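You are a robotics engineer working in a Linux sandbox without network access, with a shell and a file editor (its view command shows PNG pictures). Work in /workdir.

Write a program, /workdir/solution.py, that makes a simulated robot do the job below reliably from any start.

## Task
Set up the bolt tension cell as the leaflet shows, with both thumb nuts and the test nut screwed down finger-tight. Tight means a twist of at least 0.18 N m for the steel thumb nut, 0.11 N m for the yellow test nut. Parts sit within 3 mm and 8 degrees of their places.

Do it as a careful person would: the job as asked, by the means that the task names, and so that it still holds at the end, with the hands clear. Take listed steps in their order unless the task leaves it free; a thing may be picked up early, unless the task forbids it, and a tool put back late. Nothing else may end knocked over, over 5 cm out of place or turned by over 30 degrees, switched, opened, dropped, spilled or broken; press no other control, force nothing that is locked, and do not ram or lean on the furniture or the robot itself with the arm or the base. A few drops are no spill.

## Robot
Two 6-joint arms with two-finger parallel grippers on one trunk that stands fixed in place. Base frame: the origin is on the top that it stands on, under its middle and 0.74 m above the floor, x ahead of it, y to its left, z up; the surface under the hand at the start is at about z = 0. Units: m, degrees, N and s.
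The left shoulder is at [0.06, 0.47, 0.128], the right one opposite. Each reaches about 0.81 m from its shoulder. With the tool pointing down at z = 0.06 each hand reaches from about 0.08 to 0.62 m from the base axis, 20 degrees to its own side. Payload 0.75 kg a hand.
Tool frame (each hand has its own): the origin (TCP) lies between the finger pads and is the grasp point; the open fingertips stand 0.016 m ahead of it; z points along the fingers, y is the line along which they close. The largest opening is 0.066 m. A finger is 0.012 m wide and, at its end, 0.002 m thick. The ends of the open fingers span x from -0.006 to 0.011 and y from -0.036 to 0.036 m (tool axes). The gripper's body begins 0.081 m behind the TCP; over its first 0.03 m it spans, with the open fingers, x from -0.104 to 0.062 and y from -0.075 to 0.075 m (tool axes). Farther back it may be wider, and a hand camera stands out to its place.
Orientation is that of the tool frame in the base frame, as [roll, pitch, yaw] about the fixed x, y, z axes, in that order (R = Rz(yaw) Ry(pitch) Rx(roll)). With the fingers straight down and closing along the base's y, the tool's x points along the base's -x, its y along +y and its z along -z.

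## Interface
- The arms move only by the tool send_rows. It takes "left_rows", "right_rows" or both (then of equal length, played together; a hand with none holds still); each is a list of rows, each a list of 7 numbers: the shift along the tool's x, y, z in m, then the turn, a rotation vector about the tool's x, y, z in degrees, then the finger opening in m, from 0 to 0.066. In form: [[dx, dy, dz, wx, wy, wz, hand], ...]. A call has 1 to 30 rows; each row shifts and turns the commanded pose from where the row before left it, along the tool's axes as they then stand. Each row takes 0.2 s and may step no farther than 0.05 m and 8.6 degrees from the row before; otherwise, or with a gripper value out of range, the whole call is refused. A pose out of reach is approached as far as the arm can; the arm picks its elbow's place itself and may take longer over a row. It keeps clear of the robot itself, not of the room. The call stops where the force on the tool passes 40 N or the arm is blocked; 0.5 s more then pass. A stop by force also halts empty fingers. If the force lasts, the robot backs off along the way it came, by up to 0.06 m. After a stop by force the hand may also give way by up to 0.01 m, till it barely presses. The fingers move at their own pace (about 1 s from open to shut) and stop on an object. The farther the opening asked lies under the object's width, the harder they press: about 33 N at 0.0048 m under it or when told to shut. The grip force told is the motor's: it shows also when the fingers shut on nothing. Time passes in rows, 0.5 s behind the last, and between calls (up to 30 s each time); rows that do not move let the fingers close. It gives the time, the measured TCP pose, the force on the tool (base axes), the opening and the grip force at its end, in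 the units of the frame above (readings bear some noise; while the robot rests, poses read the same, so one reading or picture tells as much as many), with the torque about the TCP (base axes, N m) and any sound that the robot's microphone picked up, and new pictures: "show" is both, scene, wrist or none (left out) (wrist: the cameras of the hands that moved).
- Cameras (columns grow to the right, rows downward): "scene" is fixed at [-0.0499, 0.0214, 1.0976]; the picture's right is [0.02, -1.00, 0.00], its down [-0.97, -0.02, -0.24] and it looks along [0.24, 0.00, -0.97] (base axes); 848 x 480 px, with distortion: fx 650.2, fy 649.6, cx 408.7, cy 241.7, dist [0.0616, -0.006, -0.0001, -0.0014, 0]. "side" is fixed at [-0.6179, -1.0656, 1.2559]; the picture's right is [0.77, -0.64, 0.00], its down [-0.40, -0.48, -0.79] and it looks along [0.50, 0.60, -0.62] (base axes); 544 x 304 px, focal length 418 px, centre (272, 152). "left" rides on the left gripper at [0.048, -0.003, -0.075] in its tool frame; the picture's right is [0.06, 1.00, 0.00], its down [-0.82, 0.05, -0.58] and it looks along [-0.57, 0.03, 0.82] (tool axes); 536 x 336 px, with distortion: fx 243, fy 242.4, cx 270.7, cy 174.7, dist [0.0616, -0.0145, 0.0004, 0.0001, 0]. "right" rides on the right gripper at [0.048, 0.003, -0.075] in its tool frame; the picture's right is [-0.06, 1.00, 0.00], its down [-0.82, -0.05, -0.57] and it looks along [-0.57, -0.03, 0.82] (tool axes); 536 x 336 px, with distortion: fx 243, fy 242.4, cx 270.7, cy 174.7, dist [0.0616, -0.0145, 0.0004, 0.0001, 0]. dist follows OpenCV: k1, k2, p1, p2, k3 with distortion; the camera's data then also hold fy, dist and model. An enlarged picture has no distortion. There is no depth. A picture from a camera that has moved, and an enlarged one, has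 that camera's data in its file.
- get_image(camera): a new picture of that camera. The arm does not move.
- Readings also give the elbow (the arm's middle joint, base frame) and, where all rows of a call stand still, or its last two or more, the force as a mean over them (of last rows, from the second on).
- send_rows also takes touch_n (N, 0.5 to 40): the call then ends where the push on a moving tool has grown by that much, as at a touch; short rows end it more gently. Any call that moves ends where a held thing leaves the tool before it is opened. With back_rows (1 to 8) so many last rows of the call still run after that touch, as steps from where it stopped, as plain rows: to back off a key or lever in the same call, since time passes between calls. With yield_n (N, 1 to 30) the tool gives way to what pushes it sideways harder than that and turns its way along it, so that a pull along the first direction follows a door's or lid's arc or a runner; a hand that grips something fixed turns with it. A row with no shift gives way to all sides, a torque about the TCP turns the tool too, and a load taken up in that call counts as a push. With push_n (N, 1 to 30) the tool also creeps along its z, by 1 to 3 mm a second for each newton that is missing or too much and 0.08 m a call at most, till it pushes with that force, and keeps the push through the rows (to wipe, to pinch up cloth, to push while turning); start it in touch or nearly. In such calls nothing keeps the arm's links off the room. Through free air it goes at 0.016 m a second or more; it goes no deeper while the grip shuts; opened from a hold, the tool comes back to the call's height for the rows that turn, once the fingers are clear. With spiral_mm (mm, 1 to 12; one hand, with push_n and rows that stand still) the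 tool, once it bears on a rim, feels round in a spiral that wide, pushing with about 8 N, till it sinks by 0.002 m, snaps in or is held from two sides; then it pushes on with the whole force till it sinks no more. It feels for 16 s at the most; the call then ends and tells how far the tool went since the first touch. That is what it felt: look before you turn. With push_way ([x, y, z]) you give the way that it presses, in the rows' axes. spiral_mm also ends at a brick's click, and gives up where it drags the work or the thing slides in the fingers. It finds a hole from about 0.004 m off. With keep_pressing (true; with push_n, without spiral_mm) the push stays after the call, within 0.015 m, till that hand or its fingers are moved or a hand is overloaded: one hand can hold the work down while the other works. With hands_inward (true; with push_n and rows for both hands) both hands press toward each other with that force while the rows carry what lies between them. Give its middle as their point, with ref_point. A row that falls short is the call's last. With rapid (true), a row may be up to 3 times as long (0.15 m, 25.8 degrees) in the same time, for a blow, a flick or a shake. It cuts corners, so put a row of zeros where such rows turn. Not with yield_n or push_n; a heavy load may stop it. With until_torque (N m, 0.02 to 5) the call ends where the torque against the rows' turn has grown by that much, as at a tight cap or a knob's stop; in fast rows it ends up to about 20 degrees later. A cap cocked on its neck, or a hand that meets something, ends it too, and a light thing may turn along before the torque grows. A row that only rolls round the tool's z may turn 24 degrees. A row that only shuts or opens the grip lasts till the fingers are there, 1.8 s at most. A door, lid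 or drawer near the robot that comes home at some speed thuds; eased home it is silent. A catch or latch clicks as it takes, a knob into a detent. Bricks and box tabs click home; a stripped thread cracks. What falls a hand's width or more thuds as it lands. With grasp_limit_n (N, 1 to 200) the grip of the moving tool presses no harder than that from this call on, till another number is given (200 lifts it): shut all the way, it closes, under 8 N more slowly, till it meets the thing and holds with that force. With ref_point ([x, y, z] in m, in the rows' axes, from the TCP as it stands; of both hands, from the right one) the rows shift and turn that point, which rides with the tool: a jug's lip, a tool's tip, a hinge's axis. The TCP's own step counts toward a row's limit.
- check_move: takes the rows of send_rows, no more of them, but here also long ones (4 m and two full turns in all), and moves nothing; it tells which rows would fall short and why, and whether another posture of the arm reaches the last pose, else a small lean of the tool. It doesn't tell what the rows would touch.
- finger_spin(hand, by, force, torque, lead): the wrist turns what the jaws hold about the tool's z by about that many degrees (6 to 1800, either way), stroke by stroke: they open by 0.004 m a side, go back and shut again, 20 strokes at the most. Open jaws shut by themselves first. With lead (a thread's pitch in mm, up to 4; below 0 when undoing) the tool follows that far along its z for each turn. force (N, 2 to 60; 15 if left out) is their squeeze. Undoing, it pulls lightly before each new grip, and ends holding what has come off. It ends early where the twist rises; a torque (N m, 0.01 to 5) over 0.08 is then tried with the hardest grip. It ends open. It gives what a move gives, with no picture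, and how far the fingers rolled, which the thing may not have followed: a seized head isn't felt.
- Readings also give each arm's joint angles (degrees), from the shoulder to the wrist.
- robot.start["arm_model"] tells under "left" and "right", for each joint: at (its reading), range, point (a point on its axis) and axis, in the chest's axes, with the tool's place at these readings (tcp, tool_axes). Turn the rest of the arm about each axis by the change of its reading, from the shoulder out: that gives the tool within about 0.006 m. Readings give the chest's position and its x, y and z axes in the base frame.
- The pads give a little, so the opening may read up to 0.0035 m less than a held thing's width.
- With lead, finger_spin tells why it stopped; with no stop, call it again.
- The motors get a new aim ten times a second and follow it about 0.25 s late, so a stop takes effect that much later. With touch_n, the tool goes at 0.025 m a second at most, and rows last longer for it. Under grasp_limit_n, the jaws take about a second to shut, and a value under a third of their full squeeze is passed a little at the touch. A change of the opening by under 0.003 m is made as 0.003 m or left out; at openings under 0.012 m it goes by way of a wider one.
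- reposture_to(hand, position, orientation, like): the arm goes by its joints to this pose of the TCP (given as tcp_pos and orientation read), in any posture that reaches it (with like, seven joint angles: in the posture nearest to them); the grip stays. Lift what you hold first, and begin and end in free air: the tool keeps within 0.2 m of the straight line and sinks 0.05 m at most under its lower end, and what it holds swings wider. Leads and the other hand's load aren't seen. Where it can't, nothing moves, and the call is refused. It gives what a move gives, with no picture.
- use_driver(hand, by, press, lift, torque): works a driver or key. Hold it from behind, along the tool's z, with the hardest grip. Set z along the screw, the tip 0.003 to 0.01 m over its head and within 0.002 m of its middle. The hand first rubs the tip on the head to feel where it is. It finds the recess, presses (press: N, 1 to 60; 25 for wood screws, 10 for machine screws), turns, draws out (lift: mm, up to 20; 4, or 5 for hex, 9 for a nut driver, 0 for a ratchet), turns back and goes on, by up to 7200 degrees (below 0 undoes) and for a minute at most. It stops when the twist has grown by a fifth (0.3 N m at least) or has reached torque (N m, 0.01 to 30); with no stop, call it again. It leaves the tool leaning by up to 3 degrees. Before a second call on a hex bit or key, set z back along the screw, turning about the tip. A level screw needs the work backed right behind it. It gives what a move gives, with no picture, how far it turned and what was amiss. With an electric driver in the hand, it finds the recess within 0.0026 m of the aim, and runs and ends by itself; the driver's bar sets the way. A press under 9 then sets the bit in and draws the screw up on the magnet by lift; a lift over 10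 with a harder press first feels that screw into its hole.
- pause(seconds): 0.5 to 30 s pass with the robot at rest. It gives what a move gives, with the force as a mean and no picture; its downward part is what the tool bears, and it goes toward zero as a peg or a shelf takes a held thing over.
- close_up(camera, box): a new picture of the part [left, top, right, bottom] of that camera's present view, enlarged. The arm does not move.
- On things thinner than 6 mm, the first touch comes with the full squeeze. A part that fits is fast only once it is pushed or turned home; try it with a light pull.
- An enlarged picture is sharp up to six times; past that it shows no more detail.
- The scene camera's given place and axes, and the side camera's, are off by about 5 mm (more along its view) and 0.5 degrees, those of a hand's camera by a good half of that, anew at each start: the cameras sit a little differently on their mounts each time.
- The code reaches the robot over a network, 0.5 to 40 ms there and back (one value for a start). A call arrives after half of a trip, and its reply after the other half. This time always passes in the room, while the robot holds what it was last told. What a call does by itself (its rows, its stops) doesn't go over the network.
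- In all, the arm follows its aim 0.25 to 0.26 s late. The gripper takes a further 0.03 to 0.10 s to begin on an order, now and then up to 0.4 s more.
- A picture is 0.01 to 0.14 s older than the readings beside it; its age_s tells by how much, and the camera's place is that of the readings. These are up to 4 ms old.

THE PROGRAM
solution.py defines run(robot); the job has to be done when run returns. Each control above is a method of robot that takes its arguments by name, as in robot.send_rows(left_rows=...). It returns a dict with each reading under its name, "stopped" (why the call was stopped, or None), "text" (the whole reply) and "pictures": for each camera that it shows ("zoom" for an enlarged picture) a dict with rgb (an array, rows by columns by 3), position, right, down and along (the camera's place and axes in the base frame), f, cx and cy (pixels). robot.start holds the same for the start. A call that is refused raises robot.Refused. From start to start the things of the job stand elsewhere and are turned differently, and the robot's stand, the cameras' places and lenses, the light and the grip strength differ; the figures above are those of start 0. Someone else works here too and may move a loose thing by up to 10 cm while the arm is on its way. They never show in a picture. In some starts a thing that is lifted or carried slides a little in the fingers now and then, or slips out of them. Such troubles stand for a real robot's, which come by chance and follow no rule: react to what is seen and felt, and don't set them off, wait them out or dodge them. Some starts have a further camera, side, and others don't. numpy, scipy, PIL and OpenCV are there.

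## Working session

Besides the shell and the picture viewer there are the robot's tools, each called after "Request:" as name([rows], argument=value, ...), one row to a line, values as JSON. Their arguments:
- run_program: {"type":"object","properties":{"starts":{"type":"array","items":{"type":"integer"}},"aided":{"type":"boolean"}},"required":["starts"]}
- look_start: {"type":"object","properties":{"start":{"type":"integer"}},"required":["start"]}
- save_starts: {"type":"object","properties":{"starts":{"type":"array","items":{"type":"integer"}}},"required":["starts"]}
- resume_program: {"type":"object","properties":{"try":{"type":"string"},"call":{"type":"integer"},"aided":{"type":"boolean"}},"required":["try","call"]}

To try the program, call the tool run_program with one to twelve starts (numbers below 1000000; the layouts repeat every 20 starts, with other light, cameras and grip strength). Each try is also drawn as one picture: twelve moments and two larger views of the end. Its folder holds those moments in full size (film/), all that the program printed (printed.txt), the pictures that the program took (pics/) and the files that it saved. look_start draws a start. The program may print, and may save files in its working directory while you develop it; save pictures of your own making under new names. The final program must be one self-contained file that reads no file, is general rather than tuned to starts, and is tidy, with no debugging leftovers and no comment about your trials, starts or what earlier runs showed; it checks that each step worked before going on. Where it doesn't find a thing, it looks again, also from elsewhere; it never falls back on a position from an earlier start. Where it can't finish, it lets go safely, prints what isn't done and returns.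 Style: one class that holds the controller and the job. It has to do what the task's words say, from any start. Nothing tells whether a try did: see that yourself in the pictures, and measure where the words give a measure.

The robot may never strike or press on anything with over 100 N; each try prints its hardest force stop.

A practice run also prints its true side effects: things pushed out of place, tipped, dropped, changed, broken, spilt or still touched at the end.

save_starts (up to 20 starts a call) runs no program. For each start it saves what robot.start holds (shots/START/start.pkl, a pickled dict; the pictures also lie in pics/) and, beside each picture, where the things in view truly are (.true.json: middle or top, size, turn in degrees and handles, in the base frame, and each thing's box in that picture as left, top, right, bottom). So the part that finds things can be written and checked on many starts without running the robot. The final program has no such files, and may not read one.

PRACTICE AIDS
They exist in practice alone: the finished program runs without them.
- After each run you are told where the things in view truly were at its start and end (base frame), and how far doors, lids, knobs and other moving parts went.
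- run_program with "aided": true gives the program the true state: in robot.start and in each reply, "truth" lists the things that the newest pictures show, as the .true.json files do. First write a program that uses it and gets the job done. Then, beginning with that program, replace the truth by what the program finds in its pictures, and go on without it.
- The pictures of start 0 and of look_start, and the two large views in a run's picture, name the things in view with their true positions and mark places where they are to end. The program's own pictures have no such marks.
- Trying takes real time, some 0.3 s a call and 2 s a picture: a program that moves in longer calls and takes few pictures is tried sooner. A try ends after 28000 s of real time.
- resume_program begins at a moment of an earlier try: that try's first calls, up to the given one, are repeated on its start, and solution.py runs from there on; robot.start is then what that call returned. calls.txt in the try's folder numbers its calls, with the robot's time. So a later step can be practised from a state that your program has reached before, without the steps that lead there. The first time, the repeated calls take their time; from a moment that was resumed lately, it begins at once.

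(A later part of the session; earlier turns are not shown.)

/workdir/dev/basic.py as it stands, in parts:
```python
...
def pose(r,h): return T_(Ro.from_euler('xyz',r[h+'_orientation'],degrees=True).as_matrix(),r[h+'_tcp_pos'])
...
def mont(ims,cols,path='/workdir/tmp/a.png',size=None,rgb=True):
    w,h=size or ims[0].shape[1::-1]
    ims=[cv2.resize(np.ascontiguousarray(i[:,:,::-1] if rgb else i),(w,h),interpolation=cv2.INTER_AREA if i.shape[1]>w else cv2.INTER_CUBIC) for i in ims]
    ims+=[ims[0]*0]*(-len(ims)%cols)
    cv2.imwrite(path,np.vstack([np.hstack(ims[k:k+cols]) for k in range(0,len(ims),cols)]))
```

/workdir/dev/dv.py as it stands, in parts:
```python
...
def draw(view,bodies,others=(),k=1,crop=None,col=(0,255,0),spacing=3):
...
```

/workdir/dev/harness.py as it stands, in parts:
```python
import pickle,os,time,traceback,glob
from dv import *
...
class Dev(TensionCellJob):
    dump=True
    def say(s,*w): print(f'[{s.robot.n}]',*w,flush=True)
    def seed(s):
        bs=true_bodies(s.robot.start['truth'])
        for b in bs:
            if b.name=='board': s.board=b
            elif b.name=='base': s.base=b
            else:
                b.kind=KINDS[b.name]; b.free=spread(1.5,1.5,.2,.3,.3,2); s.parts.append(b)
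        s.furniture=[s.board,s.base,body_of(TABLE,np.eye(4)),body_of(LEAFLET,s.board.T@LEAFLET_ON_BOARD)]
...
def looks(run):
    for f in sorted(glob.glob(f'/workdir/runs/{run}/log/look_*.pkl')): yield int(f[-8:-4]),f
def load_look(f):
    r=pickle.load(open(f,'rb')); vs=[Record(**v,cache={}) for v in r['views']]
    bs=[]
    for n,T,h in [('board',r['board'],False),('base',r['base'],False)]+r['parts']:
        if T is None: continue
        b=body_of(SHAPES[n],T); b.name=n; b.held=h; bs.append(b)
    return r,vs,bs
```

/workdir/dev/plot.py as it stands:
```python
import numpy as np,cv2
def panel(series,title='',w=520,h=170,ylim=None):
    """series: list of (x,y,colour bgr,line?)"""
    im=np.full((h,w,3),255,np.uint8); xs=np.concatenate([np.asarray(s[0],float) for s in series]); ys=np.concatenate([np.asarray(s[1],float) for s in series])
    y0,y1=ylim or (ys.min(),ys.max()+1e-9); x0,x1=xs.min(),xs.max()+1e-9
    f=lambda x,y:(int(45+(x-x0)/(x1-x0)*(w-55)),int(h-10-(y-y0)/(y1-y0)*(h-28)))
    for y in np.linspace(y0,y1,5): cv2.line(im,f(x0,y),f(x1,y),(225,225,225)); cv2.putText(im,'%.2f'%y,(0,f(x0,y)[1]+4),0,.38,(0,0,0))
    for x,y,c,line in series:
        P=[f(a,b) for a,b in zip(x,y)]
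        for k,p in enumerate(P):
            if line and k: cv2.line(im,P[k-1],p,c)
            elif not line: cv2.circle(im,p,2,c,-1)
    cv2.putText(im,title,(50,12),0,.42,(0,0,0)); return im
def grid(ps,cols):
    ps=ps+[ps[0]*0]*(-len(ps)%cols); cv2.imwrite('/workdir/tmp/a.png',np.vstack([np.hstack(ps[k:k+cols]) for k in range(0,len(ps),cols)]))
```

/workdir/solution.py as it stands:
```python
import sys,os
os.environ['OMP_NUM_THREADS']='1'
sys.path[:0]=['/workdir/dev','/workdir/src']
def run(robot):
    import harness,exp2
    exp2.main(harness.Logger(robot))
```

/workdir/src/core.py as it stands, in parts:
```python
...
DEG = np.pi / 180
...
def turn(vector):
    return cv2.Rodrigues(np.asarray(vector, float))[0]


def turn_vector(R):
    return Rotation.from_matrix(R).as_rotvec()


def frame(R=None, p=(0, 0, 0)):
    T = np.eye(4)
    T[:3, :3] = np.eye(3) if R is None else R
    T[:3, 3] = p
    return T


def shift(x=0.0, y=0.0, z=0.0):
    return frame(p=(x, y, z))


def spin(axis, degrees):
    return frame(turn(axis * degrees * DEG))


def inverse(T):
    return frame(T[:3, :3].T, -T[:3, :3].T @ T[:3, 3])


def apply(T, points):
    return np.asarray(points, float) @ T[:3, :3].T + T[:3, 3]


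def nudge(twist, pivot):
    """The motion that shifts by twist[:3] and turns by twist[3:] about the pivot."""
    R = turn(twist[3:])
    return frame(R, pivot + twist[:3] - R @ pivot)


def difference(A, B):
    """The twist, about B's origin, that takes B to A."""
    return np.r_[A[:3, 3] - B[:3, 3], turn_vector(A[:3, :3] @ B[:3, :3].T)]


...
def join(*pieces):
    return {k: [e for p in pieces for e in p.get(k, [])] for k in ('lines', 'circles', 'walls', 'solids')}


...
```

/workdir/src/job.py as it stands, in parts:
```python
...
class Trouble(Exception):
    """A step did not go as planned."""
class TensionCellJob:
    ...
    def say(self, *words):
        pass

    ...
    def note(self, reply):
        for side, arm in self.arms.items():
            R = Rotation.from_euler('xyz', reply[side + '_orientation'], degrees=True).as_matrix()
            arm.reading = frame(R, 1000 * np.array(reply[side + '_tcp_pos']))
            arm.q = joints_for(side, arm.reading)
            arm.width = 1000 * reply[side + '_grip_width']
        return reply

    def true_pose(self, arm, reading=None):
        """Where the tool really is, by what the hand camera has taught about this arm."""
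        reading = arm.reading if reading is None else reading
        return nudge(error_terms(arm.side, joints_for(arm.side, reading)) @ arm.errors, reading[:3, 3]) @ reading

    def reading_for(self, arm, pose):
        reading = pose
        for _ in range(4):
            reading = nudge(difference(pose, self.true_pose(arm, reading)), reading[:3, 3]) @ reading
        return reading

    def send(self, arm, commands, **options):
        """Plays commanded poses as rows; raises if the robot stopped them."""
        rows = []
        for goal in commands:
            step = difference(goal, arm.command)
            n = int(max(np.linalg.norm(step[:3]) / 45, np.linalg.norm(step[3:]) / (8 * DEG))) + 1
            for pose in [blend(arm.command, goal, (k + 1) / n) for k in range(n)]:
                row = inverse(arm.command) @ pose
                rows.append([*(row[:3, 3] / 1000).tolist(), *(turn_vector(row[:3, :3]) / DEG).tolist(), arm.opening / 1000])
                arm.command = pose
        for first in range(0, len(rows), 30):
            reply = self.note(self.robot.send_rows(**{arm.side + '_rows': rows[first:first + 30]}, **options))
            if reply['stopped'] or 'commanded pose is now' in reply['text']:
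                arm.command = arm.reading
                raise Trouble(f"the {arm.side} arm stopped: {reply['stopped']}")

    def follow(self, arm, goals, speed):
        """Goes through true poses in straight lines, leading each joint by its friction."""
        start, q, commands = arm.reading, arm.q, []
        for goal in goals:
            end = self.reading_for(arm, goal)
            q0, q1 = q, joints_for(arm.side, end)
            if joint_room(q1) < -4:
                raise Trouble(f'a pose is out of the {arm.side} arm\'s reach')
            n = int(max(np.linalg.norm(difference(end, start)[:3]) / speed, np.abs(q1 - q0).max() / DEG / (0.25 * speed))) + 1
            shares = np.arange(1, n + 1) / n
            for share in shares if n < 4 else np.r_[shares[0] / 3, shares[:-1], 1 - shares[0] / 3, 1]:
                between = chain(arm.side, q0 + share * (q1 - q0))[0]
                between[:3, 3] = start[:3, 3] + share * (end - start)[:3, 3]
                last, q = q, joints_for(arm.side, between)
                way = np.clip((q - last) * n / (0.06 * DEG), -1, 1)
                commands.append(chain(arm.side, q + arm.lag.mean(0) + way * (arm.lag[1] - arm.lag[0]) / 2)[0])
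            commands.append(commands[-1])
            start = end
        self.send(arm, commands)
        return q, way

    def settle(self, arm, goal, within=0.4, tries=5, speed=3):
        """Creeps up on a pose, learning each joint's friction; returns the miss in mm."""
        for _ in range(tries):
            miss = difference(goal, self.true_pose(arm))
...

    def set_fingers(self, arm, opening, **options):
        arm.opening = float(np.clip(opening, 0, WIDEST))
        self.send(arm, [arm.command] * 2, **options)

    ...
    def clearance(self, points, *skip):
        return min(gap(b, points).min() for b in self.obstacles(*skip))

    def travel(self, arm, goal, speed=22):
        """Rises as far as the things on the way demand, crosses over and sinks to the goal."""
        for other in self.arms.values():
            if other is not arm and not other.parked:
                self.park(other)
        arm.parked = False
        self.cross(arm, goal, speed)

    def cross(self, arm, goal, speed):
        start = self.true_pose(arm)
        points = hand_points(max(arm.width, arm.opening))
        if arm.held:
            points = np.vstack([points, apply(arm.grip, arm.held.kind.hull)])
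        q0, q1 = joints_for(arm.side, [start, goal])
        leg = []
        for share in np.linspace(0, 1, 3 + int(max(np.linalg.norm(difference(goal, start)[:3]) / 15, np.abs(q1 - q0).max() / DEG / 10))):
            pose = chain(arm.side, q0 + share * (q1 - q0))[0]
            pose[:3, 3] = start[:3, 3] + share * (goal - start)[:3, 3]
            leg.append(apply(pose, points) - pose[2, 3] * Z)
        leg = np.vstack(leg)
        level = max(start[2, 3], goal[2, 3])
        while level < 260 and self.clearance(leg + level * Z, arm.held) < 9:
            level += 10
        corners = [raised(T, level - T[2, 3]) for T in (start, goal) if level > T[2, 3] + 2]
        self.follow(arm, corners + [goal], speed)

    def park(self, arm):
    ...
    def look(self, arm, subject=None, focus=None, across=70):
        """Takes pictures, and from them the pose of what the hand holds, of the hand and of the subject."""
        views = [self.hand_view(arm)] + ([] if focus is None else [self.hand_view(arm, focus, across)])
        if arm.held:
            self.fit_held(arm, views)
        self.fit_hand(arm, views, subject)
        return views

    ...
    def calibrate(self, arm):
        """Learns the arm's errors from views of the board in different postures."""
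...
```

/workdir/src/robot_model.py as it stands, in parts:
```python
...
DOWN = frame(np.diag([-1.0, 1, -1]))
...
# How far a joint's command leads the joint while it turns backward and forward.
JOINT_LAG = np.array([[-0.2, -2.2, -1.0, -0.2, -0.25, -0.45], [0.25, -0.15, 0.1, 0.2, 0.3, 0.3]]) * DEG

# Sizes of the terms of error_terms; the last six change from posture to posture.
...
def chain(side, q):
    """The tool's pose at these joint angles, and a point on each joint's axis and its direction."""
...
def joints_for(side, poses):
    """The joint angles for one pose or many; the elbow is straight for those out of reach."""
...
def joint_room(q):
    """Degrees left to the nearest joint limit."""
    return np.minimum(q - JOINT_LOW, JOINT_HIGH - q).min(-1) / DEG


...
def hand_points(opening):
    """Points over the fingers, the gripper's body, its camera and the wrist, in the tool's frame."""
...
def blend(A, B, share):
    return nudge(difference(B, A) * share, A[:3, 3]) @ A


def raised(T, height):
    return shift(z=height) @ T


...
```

```bash
cd /workdir
cat > dev/show.py <<'E'
from harness import *
import sys
# show.py run n[,n..] [raw] [cols]
run=sys.argv[1]; ims=[]
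for tok in sys.argv[2].split(','):
    n,_,k=tok.partition(':')
    r,vs,bs=load_look(f'runs/{run}/log/look_{int(n):04d}.pkl')
    for v in (vs if not k else [vs[int(k)]]): ims.append(v.rgb if 'raw' in sys.argv else draw(v,bs))
mont(ims,3)
E
ls runs/008_start12/log | grep look | tr -d 'look_.p' | tr '\n' ' '; grep -n "checkpoint\|released\|seated\|width\|grasp miss" runs/008_start12/printed.txt | cut -c1-150; ./py dev/show.py 008_start12 57:1,61:1,82,89,93:1,98,120:1
```

```text
0010 0012 0014 0016 0018 0020 0031 0033 0035 0037 0039 0041 0047 0051 0055 0057 0061 0064 0071 0078 0082 0089 0093 0098 0101 0105 0111 0116 0120 0123 0129 0136 0142 0148 0152 0157 0160 0164 0170 0176 0180 0183 0190 0197 0204 0211 0215 0220 0223 0228 0234 0240 0244 0247 0251 0255 0260 0266 0271 0277 0283 15:[41] == checkpoint holder t None cpu 8
28:[57]  grasp miss [-0.34 -0.24 -0.22  0.13 -0.67 -0.04] (0.731903650148485, 746)
29:[58]  width 27.7 28
65:[91]  seated [-0.12  0.71 -1.97  0.36  0.25 -0.14]
69:[98]  released holder [   0.18   -0.07   34.9    -4.4    -0.42 -179.69] (0.7518190086267132, 549)
70:[98] == checkpoint bolt t None cpu 14
87:[116]  grasp miss [ 0.05 -0.17  0.34 -0.16 -0.   -0.5 ] (0.6653859058112154, 656)
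88:[117]  width 10.9 12
126:[150]  seated [-0.17  0.07  1.27  0.17  0.26  0.  ]
130:[157]  released bolt [  -0.37    0.49   71.47   -0.19   -0.72 -119.5 ] (0.7026514906797818, 371)
131:[157] == checkpoint ring t None cpu 18
148:[176]  grasp miss [-0.42  0.2   0.38 -0.05 -0.13  0.09] (0.6650831057568241, 1458)
149:[177]  width 42.6 43
187:[213]  seated [ 1.66 -2.06  7.62 -1.06 -0.59 -0.17]
191:[220]  released ring [ -0.6   -0.48  59.28  -0.37   0.23 -59.4 ] (0.6392887156297085, 1055)
192:[220] == checkpoint sleeve t None cpu 24
209:[240]  grasp miss [-0.14  0.33  1.9   0.14  0.16 -0.15] (0.847516840814003, 700)
210:[241]  width 16.8 18
222:[253]  seated [-0.94 -0.29 -1.    0.15  0.08 -0.04]
226:[260]  released sleeve [-54.69   0.2   51.33  -0.23   0.27 134.95] (0.792750533985152, 412)
227:[260] == checkpoint sleeve t None cpu 28
244:[283]  grasp miss [ 0.33 -0.02  1.78  0.29 -0.01  0.03] (0.8044927179108315, 713)
245:[284]  width 16.8 18
```

View /workdir/tmp/a.png

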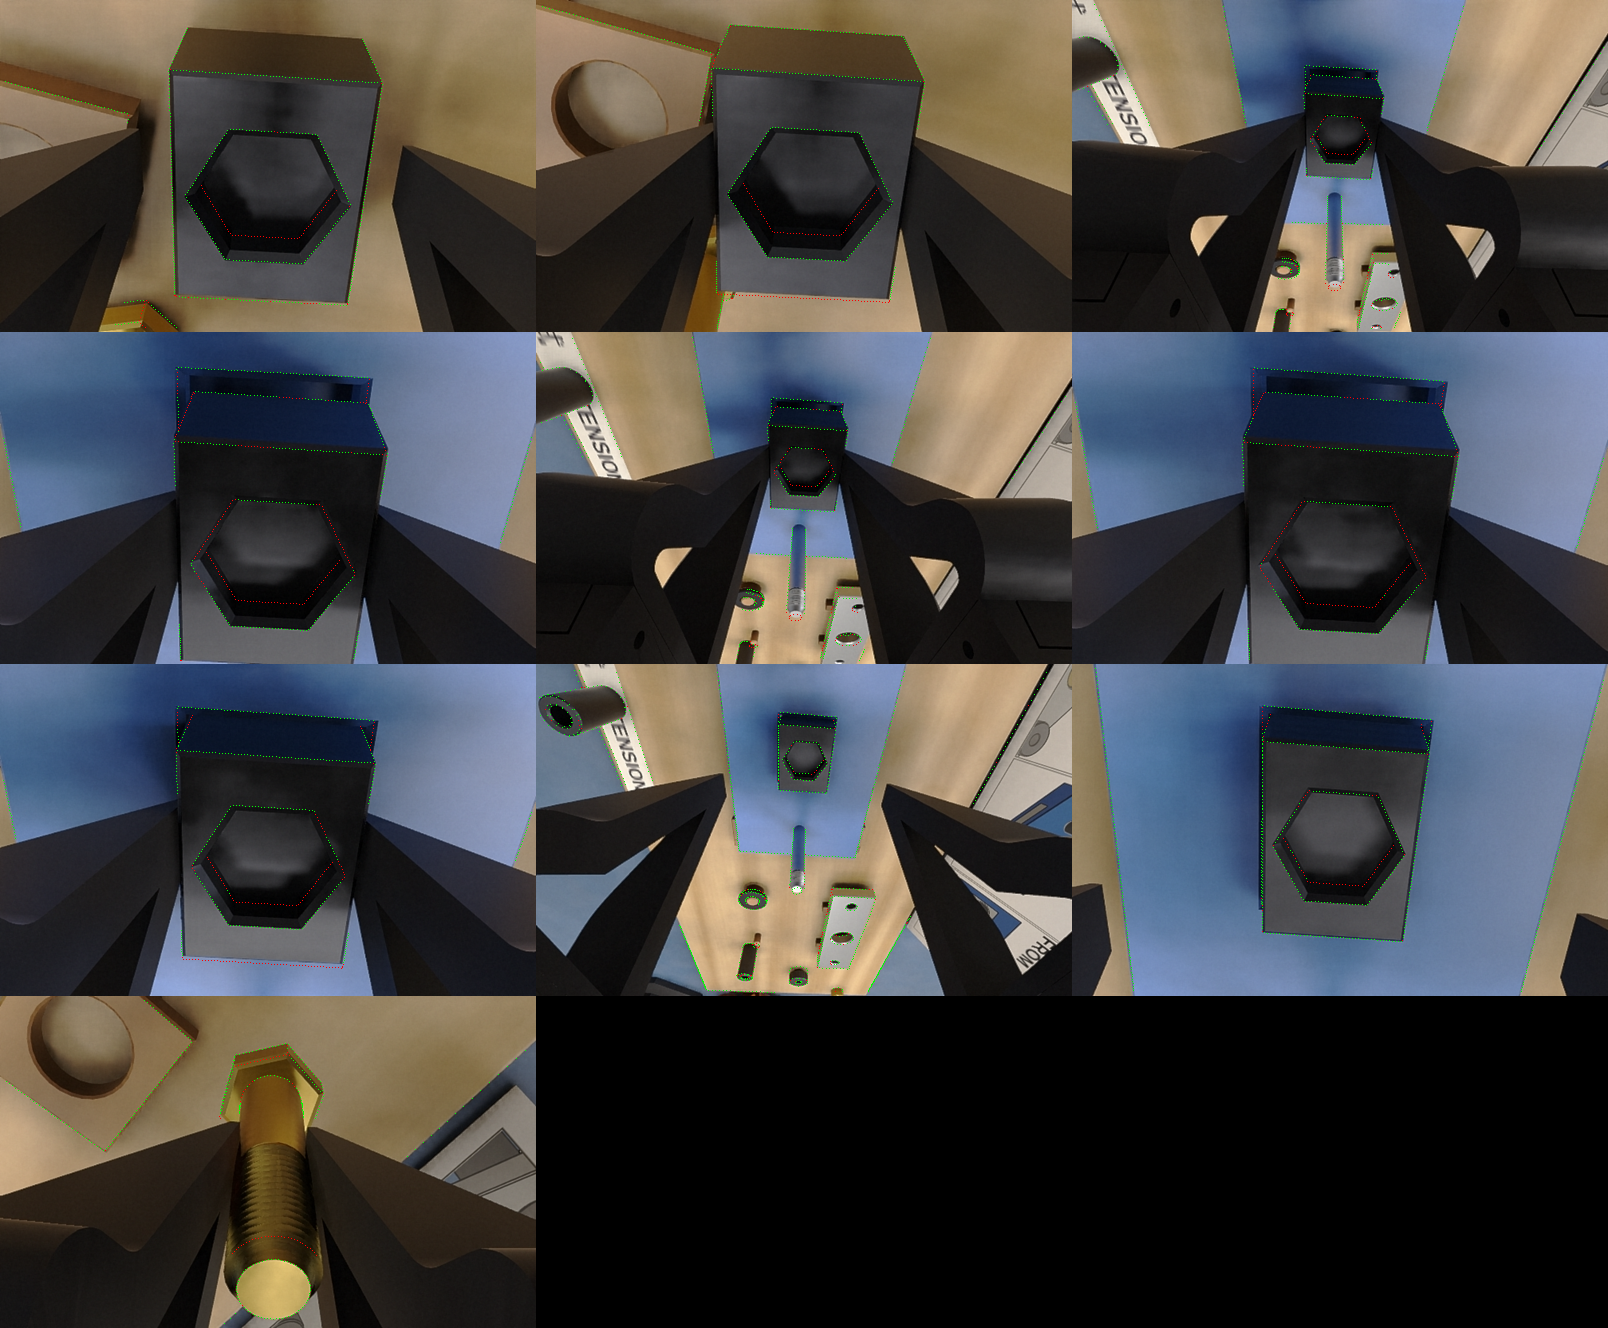

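```bash
cd /workdir && ./py dev/show.py 008_start12 157:1,176:1,204:1,215:1,220:1,240:1,251:1,255:1,260:1,116:1,148:1,152:1 raw
```

```text
(no output)
```

View /workdir/tmp/a.png

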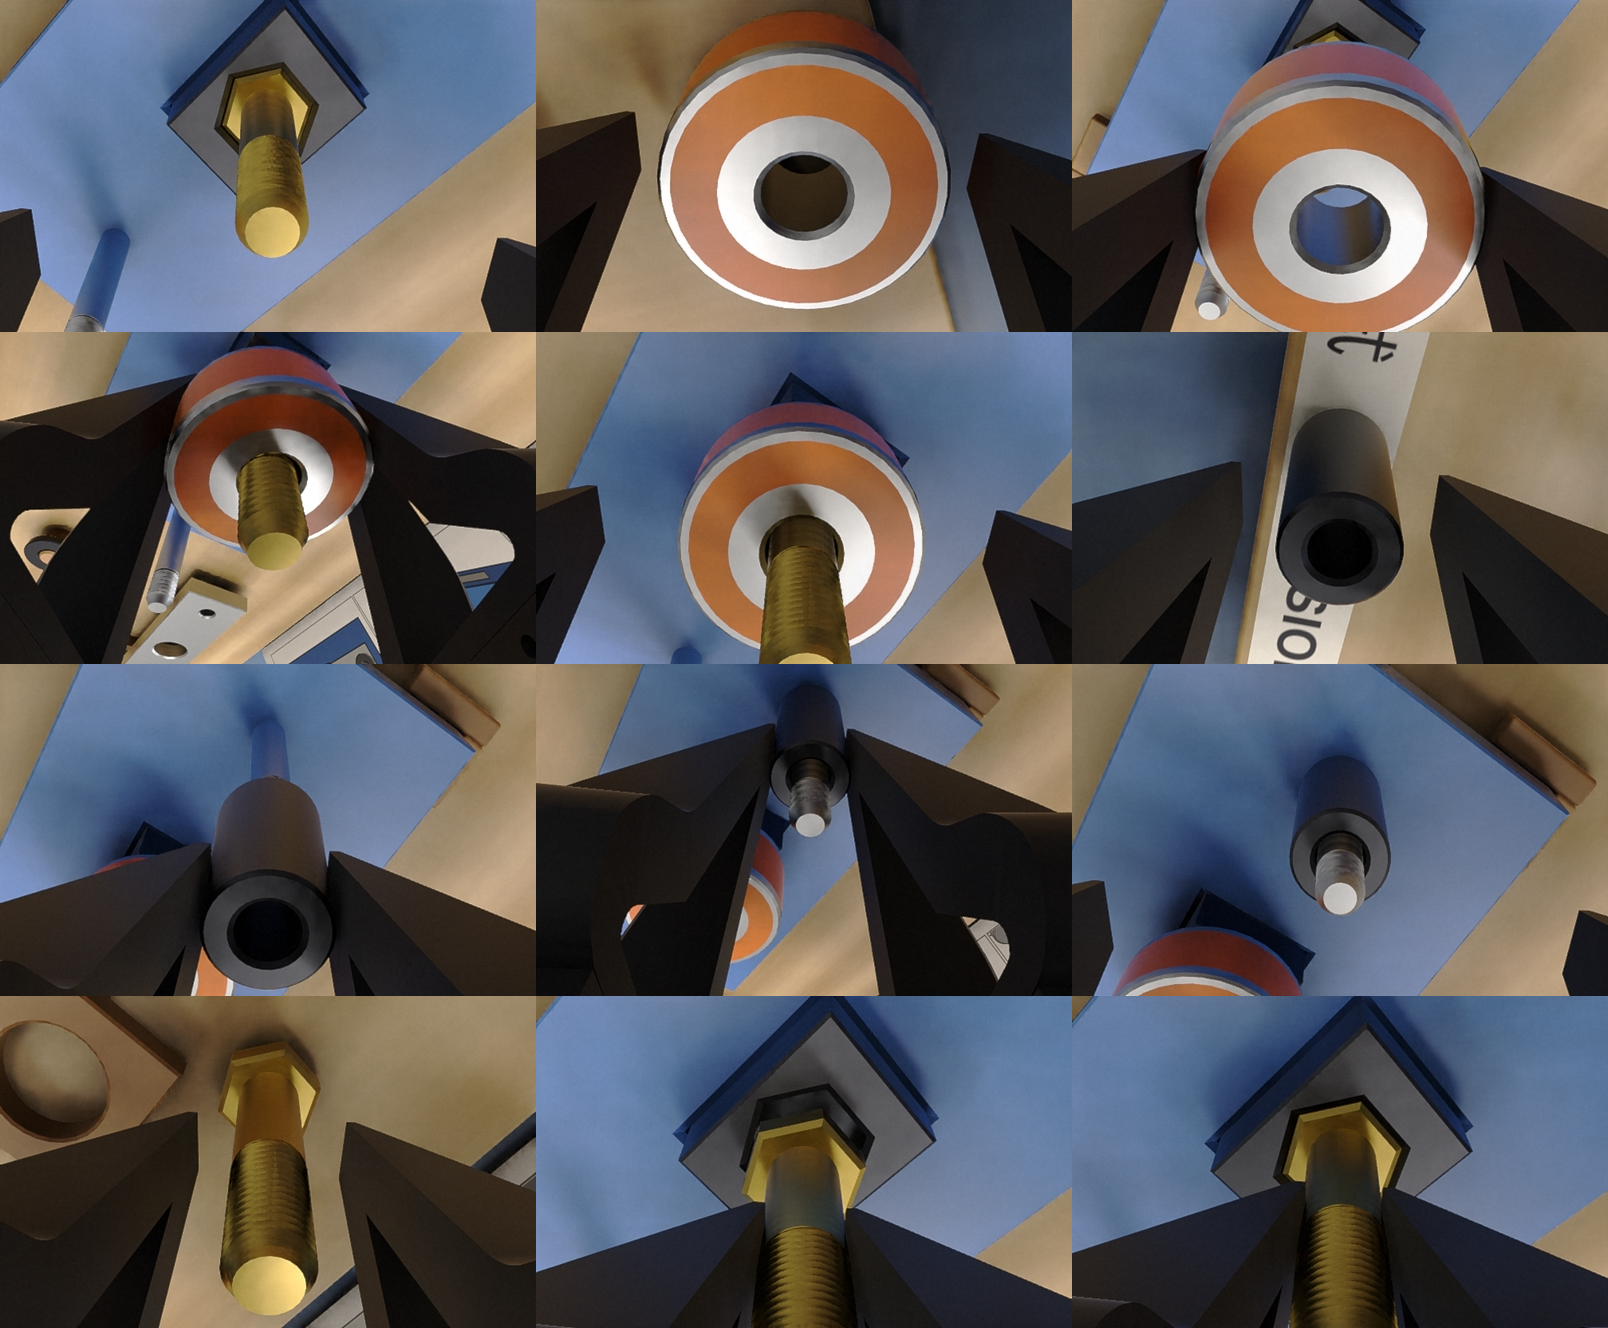

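```bash
cd /workdir && python3 - <<'E'
import re
s=open('src/job.py').read()
a=s.index('    def send(self'); b=s.index('    def set_fingers')
s=s[:a]+'''    def send(self, arm, commands, **options):
        """Plays commanded poses as rows, rounded as the robot rounds them; raises if it stopped them."""
        rows = []
        for goal in commands:
            start, step = arm.command, difference(goal, arm.command)
            n = int(max(np.linalg.norm(step[:3]) / 45, np.linalg.norm(step[3:]) / (8 * DEG))) + 1
            for k in range(n):
                row = inverse(arm.command) @ blend(start, goal, (k + 1) / n)
                move, twist = np.round(row[:3, 3], 1), np.round(turn_vector(row[:3, :3]) / DEG, 2)
                rows.append([*(move / 1000).tolist(), *twist.tolist(), arm.opening / 1000])
                arm.command = arm.command @ frame(turn(twist * DEG), move)
        for first in range(0, len(rows), 30):
            reply = self.note(self.robot.send_rows(**{arm.side + '_rows': rows[first:first + 30]}, **options))
            if reply['stopped'] or 'commanded pose is now' in reply['text']:
                arm.command = arm.reading
                raise Trouble(f"the {arm.side} arm stopped: {reply['stopped']}")

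    def anchor(self, arm):
        """Sets the command outright to one that holds the arm where it is."""
        arm.command = self.lead(arm, arm.q, 0)
        angles = Rotation.from_matrix(arm.command[:3, :3]).as_euler('xyz', degrees=True)
        self.note(self.robot.reposture_to(hand=arm.side, position=(arm.command[:3, 3] / 1000).tolist(),
                                          orientation=angles.tolist()))

    def lead(self, arm, q, way):
        """The command that brings the joints to q when they turn this way (-1, 1, or 0 to hold)."""
        return chain(arm.side, q + arm.lag.mean(0) + way * (arm.lag[1] - arm.lag[0]) / 2)[0]

    def learn_lag(self, arm, q, way):
        short = np.clip(q - arm.q, -0.7 * DEG, 0.7 * DEG) * (np.abs(way) > 0.9)
        arm.lag += short * np.where([way < 0, way > 0], 0.35, 0.2)
        arm.lag[1] = np.maximum(arm.lag[1], arm.lag[0] + 0.6 * (JOINT_LAG[1] - JOINT_LAG[0]))

    def follow(self, arm, goals, speed):
        """Goes through true poses in straight lines at about `speed` mm a row."""
        start, q, commands = arm.reading, arm.q, []
        for goal in goals:
            end = self.reading_for(arm, goal)
            q0, q1 = q, joints_for(arm.side, end)
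            if joint_room(q1) < -4:
                raise Trouble(f"a pose is out of the {arm.side} arm's reach")
            n = int(max(np.linalg.norm(difference(end, start)[:3]), 4 * np.abs(q1 - q0).max() / DEG) / speed) + 1
            shares = np.arange(1, n + 1) / n
            for share in shares if n < 3 else np.r_[0.3 / n, shares[:-1], 1 - 0.4 / n, 1 - 0.1 / n, 1]:
                between = chain(arm.side, q0 + share * (q1 - q0))[0]
                between[:3, 3] = start[:3, 3] + share * (end - start)[:3, 3]
                last, q = q, joints_for(arm.side, between)
                way = np.where(np.abs(q1 - q0) > 0.12 * DEG, np.sign(q - last), 0)
                commands.append(self.lead(arm, q, way))
            start = end
        self.send(arm, commands + commands[-1:])
        return q, way

    def creep(self, arm, goal, spot, within, tries=10, yaw_lever=20):
        """Brings a spot of the tool's frame to its goal. Any joint that turns scatters a little,
        so each correction uses only those that are worth it. Returns the weighted miss in mm."""
        weights = np.array([1, 1, 0.25, 25, 25, yaw_lever])
        for attempt in range(tries + 1):
            now = self.true_pose(arm) @ frame(p=spot)
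            miss = difference(goal @ frame(p=spot), now) * weights
            self.say('   creep', miss / weights * [1, 1, 1, 57.3, 57.3, 57.3], round(np.linalg.norm(miss), 2))
            if np.linalg.norm(miss) < within or attempt == tries:
                break
            _, points, axes = chain(arm.side, arm.q)
            J = np.array([np.r_[np.cross(a, now[:3, 3] - p), a] * weights for p, a in zip(points, axes)]).T
            scatter = (J ** 2).sum(0) * JOINT_SCATTER ** 2
            steps = [np.linalg.lstsq(J * used, miss, rcond=1e-6)[0] * used for used in JOINT_CHOICES]
            step = min(steps, key=lambda s: ((J @ s - miss) ** 2).sum() + scatter @ (s != 0))
            q, way = arm.q + step, np.sign(step)
            n = 2 + int(np.linalg.norm(miss / weights) / 2)
            self.send(arm, [self.lead(arm, q - step * k / n, way) for k in range(n - 1, -1, -1)])
            self.learn_lag(arm, q, way)
        return np.linalg.norm(miss)

    def swung(self, arm, pose, height):
        """The pose that a turn of the shoulder alone makes of this one, so much higher."""
        _, points, axes = chain(arm.side, joints_for(arm.side, pose))
        angle = height / np.cross(axes[1], pose[:3, 3] - points[1])[2]
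        return nudge(np.r_[0, 0, 0, axes[1] * angle], points[1]) @ pose

    def dip(self, arm, depth):
        """Lowers the tool by the shoulder alone, which keeps its aim best."""
        step = np.eye(6)[1] * (joints_for(arm.side, self.swung(arm, arm.reading, -depth)) - arm.q)
        n = 2 + int(depth / 1.2)
        self.send(arm, [self.lead(arm, arm.q + step * k / n, np.sign(step)) for k in range(n + 1)])

'''+s[b:]
s=s.replace("        self.follow(arm, corners + [goal], speed)\n","        self.follow(arm, corners + [goal], speed)\n")
open('src/job.py','w').write(s)
s=open('src/robot_model.py').read()
s=s.replace("JOINT_LAG = np.array([[-0.2, -2.2, -1.0, -0.2, -0.25, -0.45], [0.25, -0.15, 0.1, 0.2, 0.3, 0.3]]) * DEG\n",
"""JOINT_LAG = np.array([[-0.14, -1.65, -0.9, -0.2, -0.26, -0.14], [0.14, 0.1, 0.1, 0.2, 0.26, 0.14]]) * DEG
JOINT_SCATTER = 0.1 * DEG
JOINT_CHOICES = np.array(list(np.ndindex(*[2] * 6))[1:])
""")
open('src/robot_model.py','w').write(s)
E
cat > dev/exp3.py <<'E'
from harness import *
def main(robot):
    j=Dev(robot); j.seed(); rng=np.random.default_rng(0)
    for a in j.arms.values(): j.anchor(a)
    for a in j.arms.values(): j.calibrate(a)
    Bs=j.base.T; Bd=j.board.T
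    spots=[(p,p.T[:3,3]) for p in j.parts]+[(None,apply(Bs,v)) for v in([0,0,34],[-55,0,70],[55,0,70],[-75,-40,30],[75,40,30],[-150,50,18],[-230,-40,20])]
    for part,c in sorted(spots,key=lambda s:-s[1][1]):
        arm=j.arms['left' if c[1]>0 else 'right']; done=0
        for yaw,pitch in((0,0),(-70,-25),(70,-25),(20,-45),(-100,15),(110,-40),(-40,-50)):
            for d in(35,50,70,90):
                T=frame(p=c)@spin(Z,yaw)@spin(Y,pitch)@DOWN@shift(-12,0,-d)
                if joint_room(joints_for(arm.side,T))>5 and j.clearance(apply(T,hand_points(66)))>12: break
            else: continue
            j.travel(arm,T,25); j.say('view',part and part.name,yaw,pitch,d)
            j.look(arm,part,c,110 if part and part.name in('plate','bolt') else 70 if part is None else 55)
            if (yaw,pitch)==(0,0): j.creep(arm,raised(j.true_pose(arm),-2)@shift(*rng.normal(0,1.5,2)),np.array([0,0,25.]),0.35)
E
sed -i 's/exp2/exp3/g' solution.py
```

```text
(no output)
```

Request:
run_program(starts=[3,17], aided=true)

```text
start 3: the program ran to its end; ended at 1078 s after 565 calls; force stops 0; side effects: none; picture: runs/011_start3/film.png
truly, at the start (base frame, m): bolt head holder middle [0.193, -0.027, 0.024], turned 88.0 degrees; yellow test bolt middle [0.42, 0.163, 0.046], turned -161.0 degrees; load cell ring middle [0.365, 0.286, 0.023], turned 18.0 degrees; cell spacer sleeve middle [0.232, 0.029, 0.031], turned -40.0 degrees; cell spacer sleeve middle [0.224, -0.384, 0.031], turned -50.0 degrees; bearing plate middle [0.365, -0.235, 0.025], turned -90.0 degrees; brass bolt bush middle [0.342, 0.349, 0.024], turned 26.0 degrees; hardened washer middle [0.27, -0.185, 0.023], turned -90.0 degrees; steel thumb nut middle [0.295, 0.362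, 0.02], turned 126.0 degrees; steel thumb nut middle [0.259, -0.327, 0.02], turned -42.0 degrees; yellow test nut middle [0.415, -0.266, 0.017], turned -95.0 degrees; tension cell base middle [0.31, -0.035, 0.05], turned -90.0 degrees; tension cell work board middle [0.31, -0.035, 0.013], turned -90.0 degrees; tension cell leaflet middle [0.545, -0.035, 0.133], turned -90.0 degrees
truly, at the end (base frame, m): bolt head holder middle [0.193, -0.027, 0.024], turned 88.0 degrees; yellow test bolt middle [0.42, 0.163, 0.046], turned -161.0 degrees; load cell ring middle [0.365, 0.286, 0.023], turned 18.0 degrees; cell spacer sleeve middle [0.232, 0.029, 0.031], turned -40.0 degrees; cell spacer sleeve middle [0.224, -0.384, 0.031], turned -50.0 degrees; bearing plate middle [0.365, -0.235, 0.025], turned -90.0 degrees; brass bolt bush middle [0.342, 0.349, 0.024], turned 26.0 degrees; hardened washer middle [0.27, -0.185, 0.023], turned -90.0 degrees; steel thumb nut middle [0.295, 0.362, 0.02], turned 126.0 degrees; steel thumb nut middle [0.259, -0.327, 0.02], turned -42.0 degrees; yellow test nut middle [0.415, -0.266, 0.017], turned -95.0 degrees; orange cloth middle [0.279, -0.532, 0.022], its own corners [[0.346, -0.505, 0.017], [0.326, -0.617, 0.022], [0.333, -0.561, 0.052], [0.242, -0.446, 0.001]], 22% lying open; tension cell base middle [0.31, -0.035, 0.05], turned -90.0 degrees; tension cell work board middle [0.31, -0.035, 0.013], turned -90.0 degrees
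  look right 0.64 1882 [-0.07 -0.08  0.27 -0.17  0.27  0.23] [0.07 0.39 0.17 0.03 0.07 0.03]
[508] view test nut -40 -50 50
[510]   look right 0.71 1165 [ 0.02  0.31  1.37  0.36 -0.16  0.19] [0.36 0.52 0.13 0.06 0.12 0.13]
[511] view thumb nut 0 0 35
[513]   look right 0.78 807 [0.41 0.66 0.46 0.36 0.41 0.01] [0.32 0.24 0.15 0.09 0.06 0.09]
[513]    creep [ 0.24  0.81 -2.    0.    0.    0.  ] 0.98
[514]    creep [-0.07 -0.23 -0.8  -0.1  -0.   -0.09] 0.32
[515] view thumb nut -70 -25 35
[517]   look right 0.74 699 [-0.43 -0.05 -0.59  0.19 -0.12  0.04] [0.24 0.46 0.18 0.12 0.11 0.15]
[519] view thumb nut 70 -25 35
[521]   look right 0.66 1266 [ 0.43 -0.72  0.57 -0.01  0.09  0.04] [0.2  0.46 0.15 0.03 0.07 0.05]
[523] view thumb nut -100 15 35
[525]   look right 0.84 612 [ 0.81  1.39  0.2   0.38 -0.06  0.22] [0.25 0.34 0.19 0.13 0.14 0.11]
[527] view thumb nut 110 -40 70
[529]   look right 0.7 1305 [ 0.23 -0.65  0.94  0.01  0.03  0.21] [0.34 0.46 0.14 0.04 0.07 0.06]
[531] view thumb nut -40 -50 35
[533]   look right 0.76 936 [ 0.96  0.83  0.64  0.07 -0.16 -0.01] [0.11 0.42 0.14 0.07 0.04 0.08]
[534] view sleeve 0 0 35
[536]   look right 0.88 915 [ 0.2   0.13 -0.47  0.29  0.22  0.1 ] [0.54 0.19 0.19 0.12 0.08 0.06]
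[536]    creep [-0.32  0.53 -1.99  0.    0.    0.  ] 0.8
[537]    creep [ 0.1   0.24 -1.58  0.09 -0.   -0.  ] 0.47
[538]    creep [-0.37  0.67 -1.9   0.18  0.2  -0.1 ] 0.91
[539]    creep [-0.14 -0.37 -2.02 -0.29 -0.01  0.11] 0.65
[540]    creep [ 0.13  0.19 -1.49 -0.18 -0.2   0.11] 0.45
[541]    creep [-0.19  0.6  -1.39 -0.19 -0.21  0.61] 0.76
[542]    creep [-0.3   0.52 -1.59 -0.1  -0.11  0.5 ] 0.74
[543]    creep [-0.05  0.34 -1.17  0.01 -0.2   0.  ] 0.46
[544]    creep [-0.14  0.37 -1.06  0.11 -0.2  -0.  ] 0.48
[545]    creep [-0.25  0.24 -1.17  0.01 -0.2   0.  ] 0.47
[546]    creep [ 0.32  0.45 -1.24  0.03 -0.39 -0.1 ] 0.66
[547] view sleeve -70 -25 35
[549]   look right 0.78 971 [ 0.95  0.19 -0.39 -0.05  0.01  0.09] [0.19 0.38 0.21 0.16 0.12 0.14]
[551] view sleeve 70 -25 35
[553]   look right 0.71 1862 [0.72 0.21 0.26 0.09 0.17 0.09] [0.15 0.07 0.16 0.03 0.07 0.03]
[555] view sleeve -100 15 35
[557]   look right 0.89 689 [ 0.43  0.55 -0.33  0.47 -0.11  0.11] [0.2  0.24 0.22 0.17 0.17 0.09]
[559] view sleeve 110 -40 35
[561]   look right 0.75 1374 [-0.67  0.19  0.01  0.06  0.14  0.18] [0.28 0.53 0.18 0.04 0.12 0.06]
[563] view sleeve -40 -50 35
[565]   look right 0.79 1189 [ 0.88 -0.44  0.21 -0.07 -0.21  0.26] [0.16 0.41 0.15 0.12 0.06 0.12]

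start 17: the program ran to its end; ended at 1040 s after 550 calls; force stops 0; side effects: none; picture: runs/011_start17/film.png
truly, at the start (base frame, m): bolt head holder middle [0.245, 0.255, 0.024], turned 66.0 degrees; yellow test bolt middle [0.384, -0.125, 0.046], turned -5.0 degrees; load cell ring middle [0.398, 0.219, 0.023], turned 85.0 degrees; cell spacer sleeve middle [0.29, 0.16, 0.031], turned -52.0 degrees; cell spacer sleeve middle [0.24, -0.369, 0.031], turned -149.0 degrees; bearing plate middle [0.365, -0.235, 0.025], turned -90.0 degrees; brass bolt bush middle [0.405, 0.322, 0.024], turned 116.0 degrees; hardened washer middle [0.27, -0.185, 0.023], turned -90.0 degrees; steel thumb nut middle [0.265, 0.345, 0.02], turned 16.0 degrees; steel thumb nut middle [0.217, -0.28, 0.02], turned 51.0 degrees; yellow test nut middle [0.363, -0.382, 0.017], turned -154.0 degrees; tension cell base middle [0.31, -0.035, 0.05], turned -90.0 degrees; tension cell work board middle [0.31, -0.035, 0.013], turned -90.0 degrees; tension cell leaflet middle [0.549, -0.03, 0.133], turned -90.0 degrees
truly, at the end (base frame, m): bolt head holder middle [0.245, 0.255, 0.024], turned 66.0 degrees; yellow test bolt middle [0.384, -0.125, 0.046], turned -5.0 degrees; load cell ring middle [0.398, 0.219, 0.023], turned 85.0 degrees; cell spacer sleeve middle [0.29, 0.16, 0.031], turned -52.0 degrees; cell spacer sleeve middle [0.24, -0.369, 0.031], turned -149.0 degrees; bearing plate middle [0.365, -0.235, 0.025], turned -90.0 degrees; brass bolt bush middle [0.405, 0.322, 0.024], turned 116.0 degrees; hardened washer middle [0.27, -0.185, 0.023], turned -90.0 degrees; steel thumb nut middle [0.265, 0.345, 0.02], turned 16.0 degrees; steel thumb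 nut middle [0.217, -0.28, 0.02], turned 51.0 degrees; yellow test nut middle [0.363, -0.382, 0.017], turned -154.0 degrees; orange cloth middle [0.279, -0.532, 0.022], its own corners [[0.346, -0.505, 0.017], [0.326, -0.617, 0.022], [0.333, -0.561, 0.052], [0.242, -0.446, 0.001]], 22% lying open; tension cell base middle [0.31, -0.035, 0.05], turned -90.0 degrees; tension cell work board middle [0.31, -0.035, 0.013], turned -90.0 degrees; tension cell leaflet middle [0.549, -0.03, 0.133], turned -90.0 degrees
t 70 -25 35
[486]   look right 0.67 1387 [ 0.96  0.58  0.21  0.03 -0.01  0.06] [0.08 0.35 0.18 0.03 0.08 0.02]
[488] view thumb nut 20 -45 35
[490]   look right 0.7 902 [ 1.76  0.85  1.82  0.13  0.18 -0.08] [0.18 0.47 0.16 0.08 0.08 0.12]
[492] view thumb nut -100 15 35
[494]   look right 0.85 654 [ 0.3   1.05  0.38  0.06 -0.11  0.  ] [0.15 0.26 0.17 0.1  0.16 0.07]
[496] view thumb nut 110 -40 50
[498]   look right 0.76 904 [-0.34  0.15  0.98 -0.18  0.2   0.15] [0.26 0.54 0.19 0.04 0.14 0.05]
[500] view thumb nut -40 -50 35
[502]   look right 0.78 785 [0.81 0.96 1.48 0.24 0.31 0.05] [0.15 0.4  0.16 0.07 0.07 0.09]
[503] view sleeve 0 0 35
[505]   look right 0.88 1000 [-0.02  0.16  0.04  0.17 -0.    0.04] [0.48 0.23 0.18 0.11 0.08 0.08]
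[505]    creep [ 0.24  0.81 -2.    0.    0.    0.  ] 0.98
[506]    creep [ 1.3   0.47  0.17  0.09 -0.4   0.  ] 1.4
[507]    creep [ 0.08 -0.32 -0.3  -0.1  -0.1  -0.  ] 0.34
[508] view sleeve -70 -25 35
[510]   look right 0.86 927 [ 0.22 -0.03  0.12 -0.09  0.04 -0.  ] [0.23 0.4  0.19 0.15 0.12 0.14]
[512] view sleeve 70 -25 35
[514]   look right 0.73 1691 [ 0.18  0.12  0.05 -0.2  -0.12  0.05] [0.16 0.44 0.16 0.03 0.07 0.04]
[516] view sleeve -100 15 35
[518]   look right 0.89 703 [ 0.37  0.81 -0.1   0.16 -0.09  0.03] [0.25 0.26 0.2  0.16 0.17 0.12]
[520] view sleeve 110 -40 35
[522]   look right 0.75 1437 [-0.7   0.18  0.06 -0.24  0.17  0.11] [0.28 0.51 0.16 0.03 0.1  0.05]
[524] view sleeve -40 -50 35
[526]   look right 0.8 1129 [ 0.79 -0.42  0.06  0.07 -0.01  0.16] [0.13 0.42 0.16 0.1  0.05 0.11]
[527] view test nut 0 0 35
[529]   look right 0.82 497 [-1.69  0.79  1.74 -0.02 -0.1   0.02] [0.35 0.24 0.22 0.16 0.17 0.13]
[529]    creep [-0.32  0.53 -2.    0.    0.    0.  ] 0.8
[530]    creep [ 0.54 -0.6   0.77 -0.11 -0.4   0.1 ] 0.85
[531]    creep [ 0.1   0.19  0.47  0.09 -0.3   0.  ] 0.28
[532] view test nut -70 -25 35
[534]   look right 0.75 554 [ 0.01  0.67  0.83  0.01 -0.08  0.01] [0.32 0.38 0.19 0.15 0.12 0.17]
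[536] view test nut 70 -25 35
[538]   look right 0.63 1131 [-0.22 -0.    0.17 -0.26 -0.07 -0.14] [0.35 0.08 0.18 0.03 0.12 0.06]
[540] view test nut -100 15 35
[542]   look right 0.86 510 [ 0.67  0.45  0.77  0.08 -0.07 -0.07] [0.28 0.23 0.22 0.19 0.18 0.14]
[544] view test nut 110 -40 35
[546]   look right 0.61 1349 [ 0.08  0.09  0.36 -0.16  0.24  0.18] [0.19 0.12 0.15 0.03 0.06 0.03]
[548] view test nut -40 -50 50
[550]   look right 0.74 722 [ 0.38  0.    0.42  0.12 -0.11  0.2 ] [0.44 0.39 0.15 0.08 0.07 0.15]
```

```bash
cd /workdir && python3 - <<'E'
s=open('dev/harness.py').read()
s=s.replace("""def say(s,*w): print(f'[{s.robot.n}]',*w,flush=True)""","""def say(s,*w): print(f'[{s.robot.n}]',*w,flush=True,file=sys.stdout if isinstance(s.robot,Replay) else open('say.txt','a'))""").replace("import pickle,os,","import sys,pickle,os,")
open('dev/harness.py','w').write(s)
E
cat > tmp/t.py <<'E'
from harness import *
import re
L=[l.split() for l in open('runs/011_start3/printed.txt') if ' view ' in l]
ls=dict(looks('011_start3')); ims=[]; seen={}
for l in L:
    n=int(l[0][1:-1])+2; name=' '.join(l[2:-3])
    if name in('plate','thumb nut','bush','washer','test nut') and l[-3:-1] in(['-40','-50'],['0','0']) or name=='None' and l[-3:-1]==['-40','-50']:
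        key=(name,l[-2]); seen[key]=seen.get(key,0)+1
        if seen[key]>1 and name!='None' or name=='None' and seen[key] not in(4,5): continue
        ims.append(load_look(ls[n])[1][1].rgb)
mont(ims,3)
E
./py tmp/t.py
```

```text
(no output)
```

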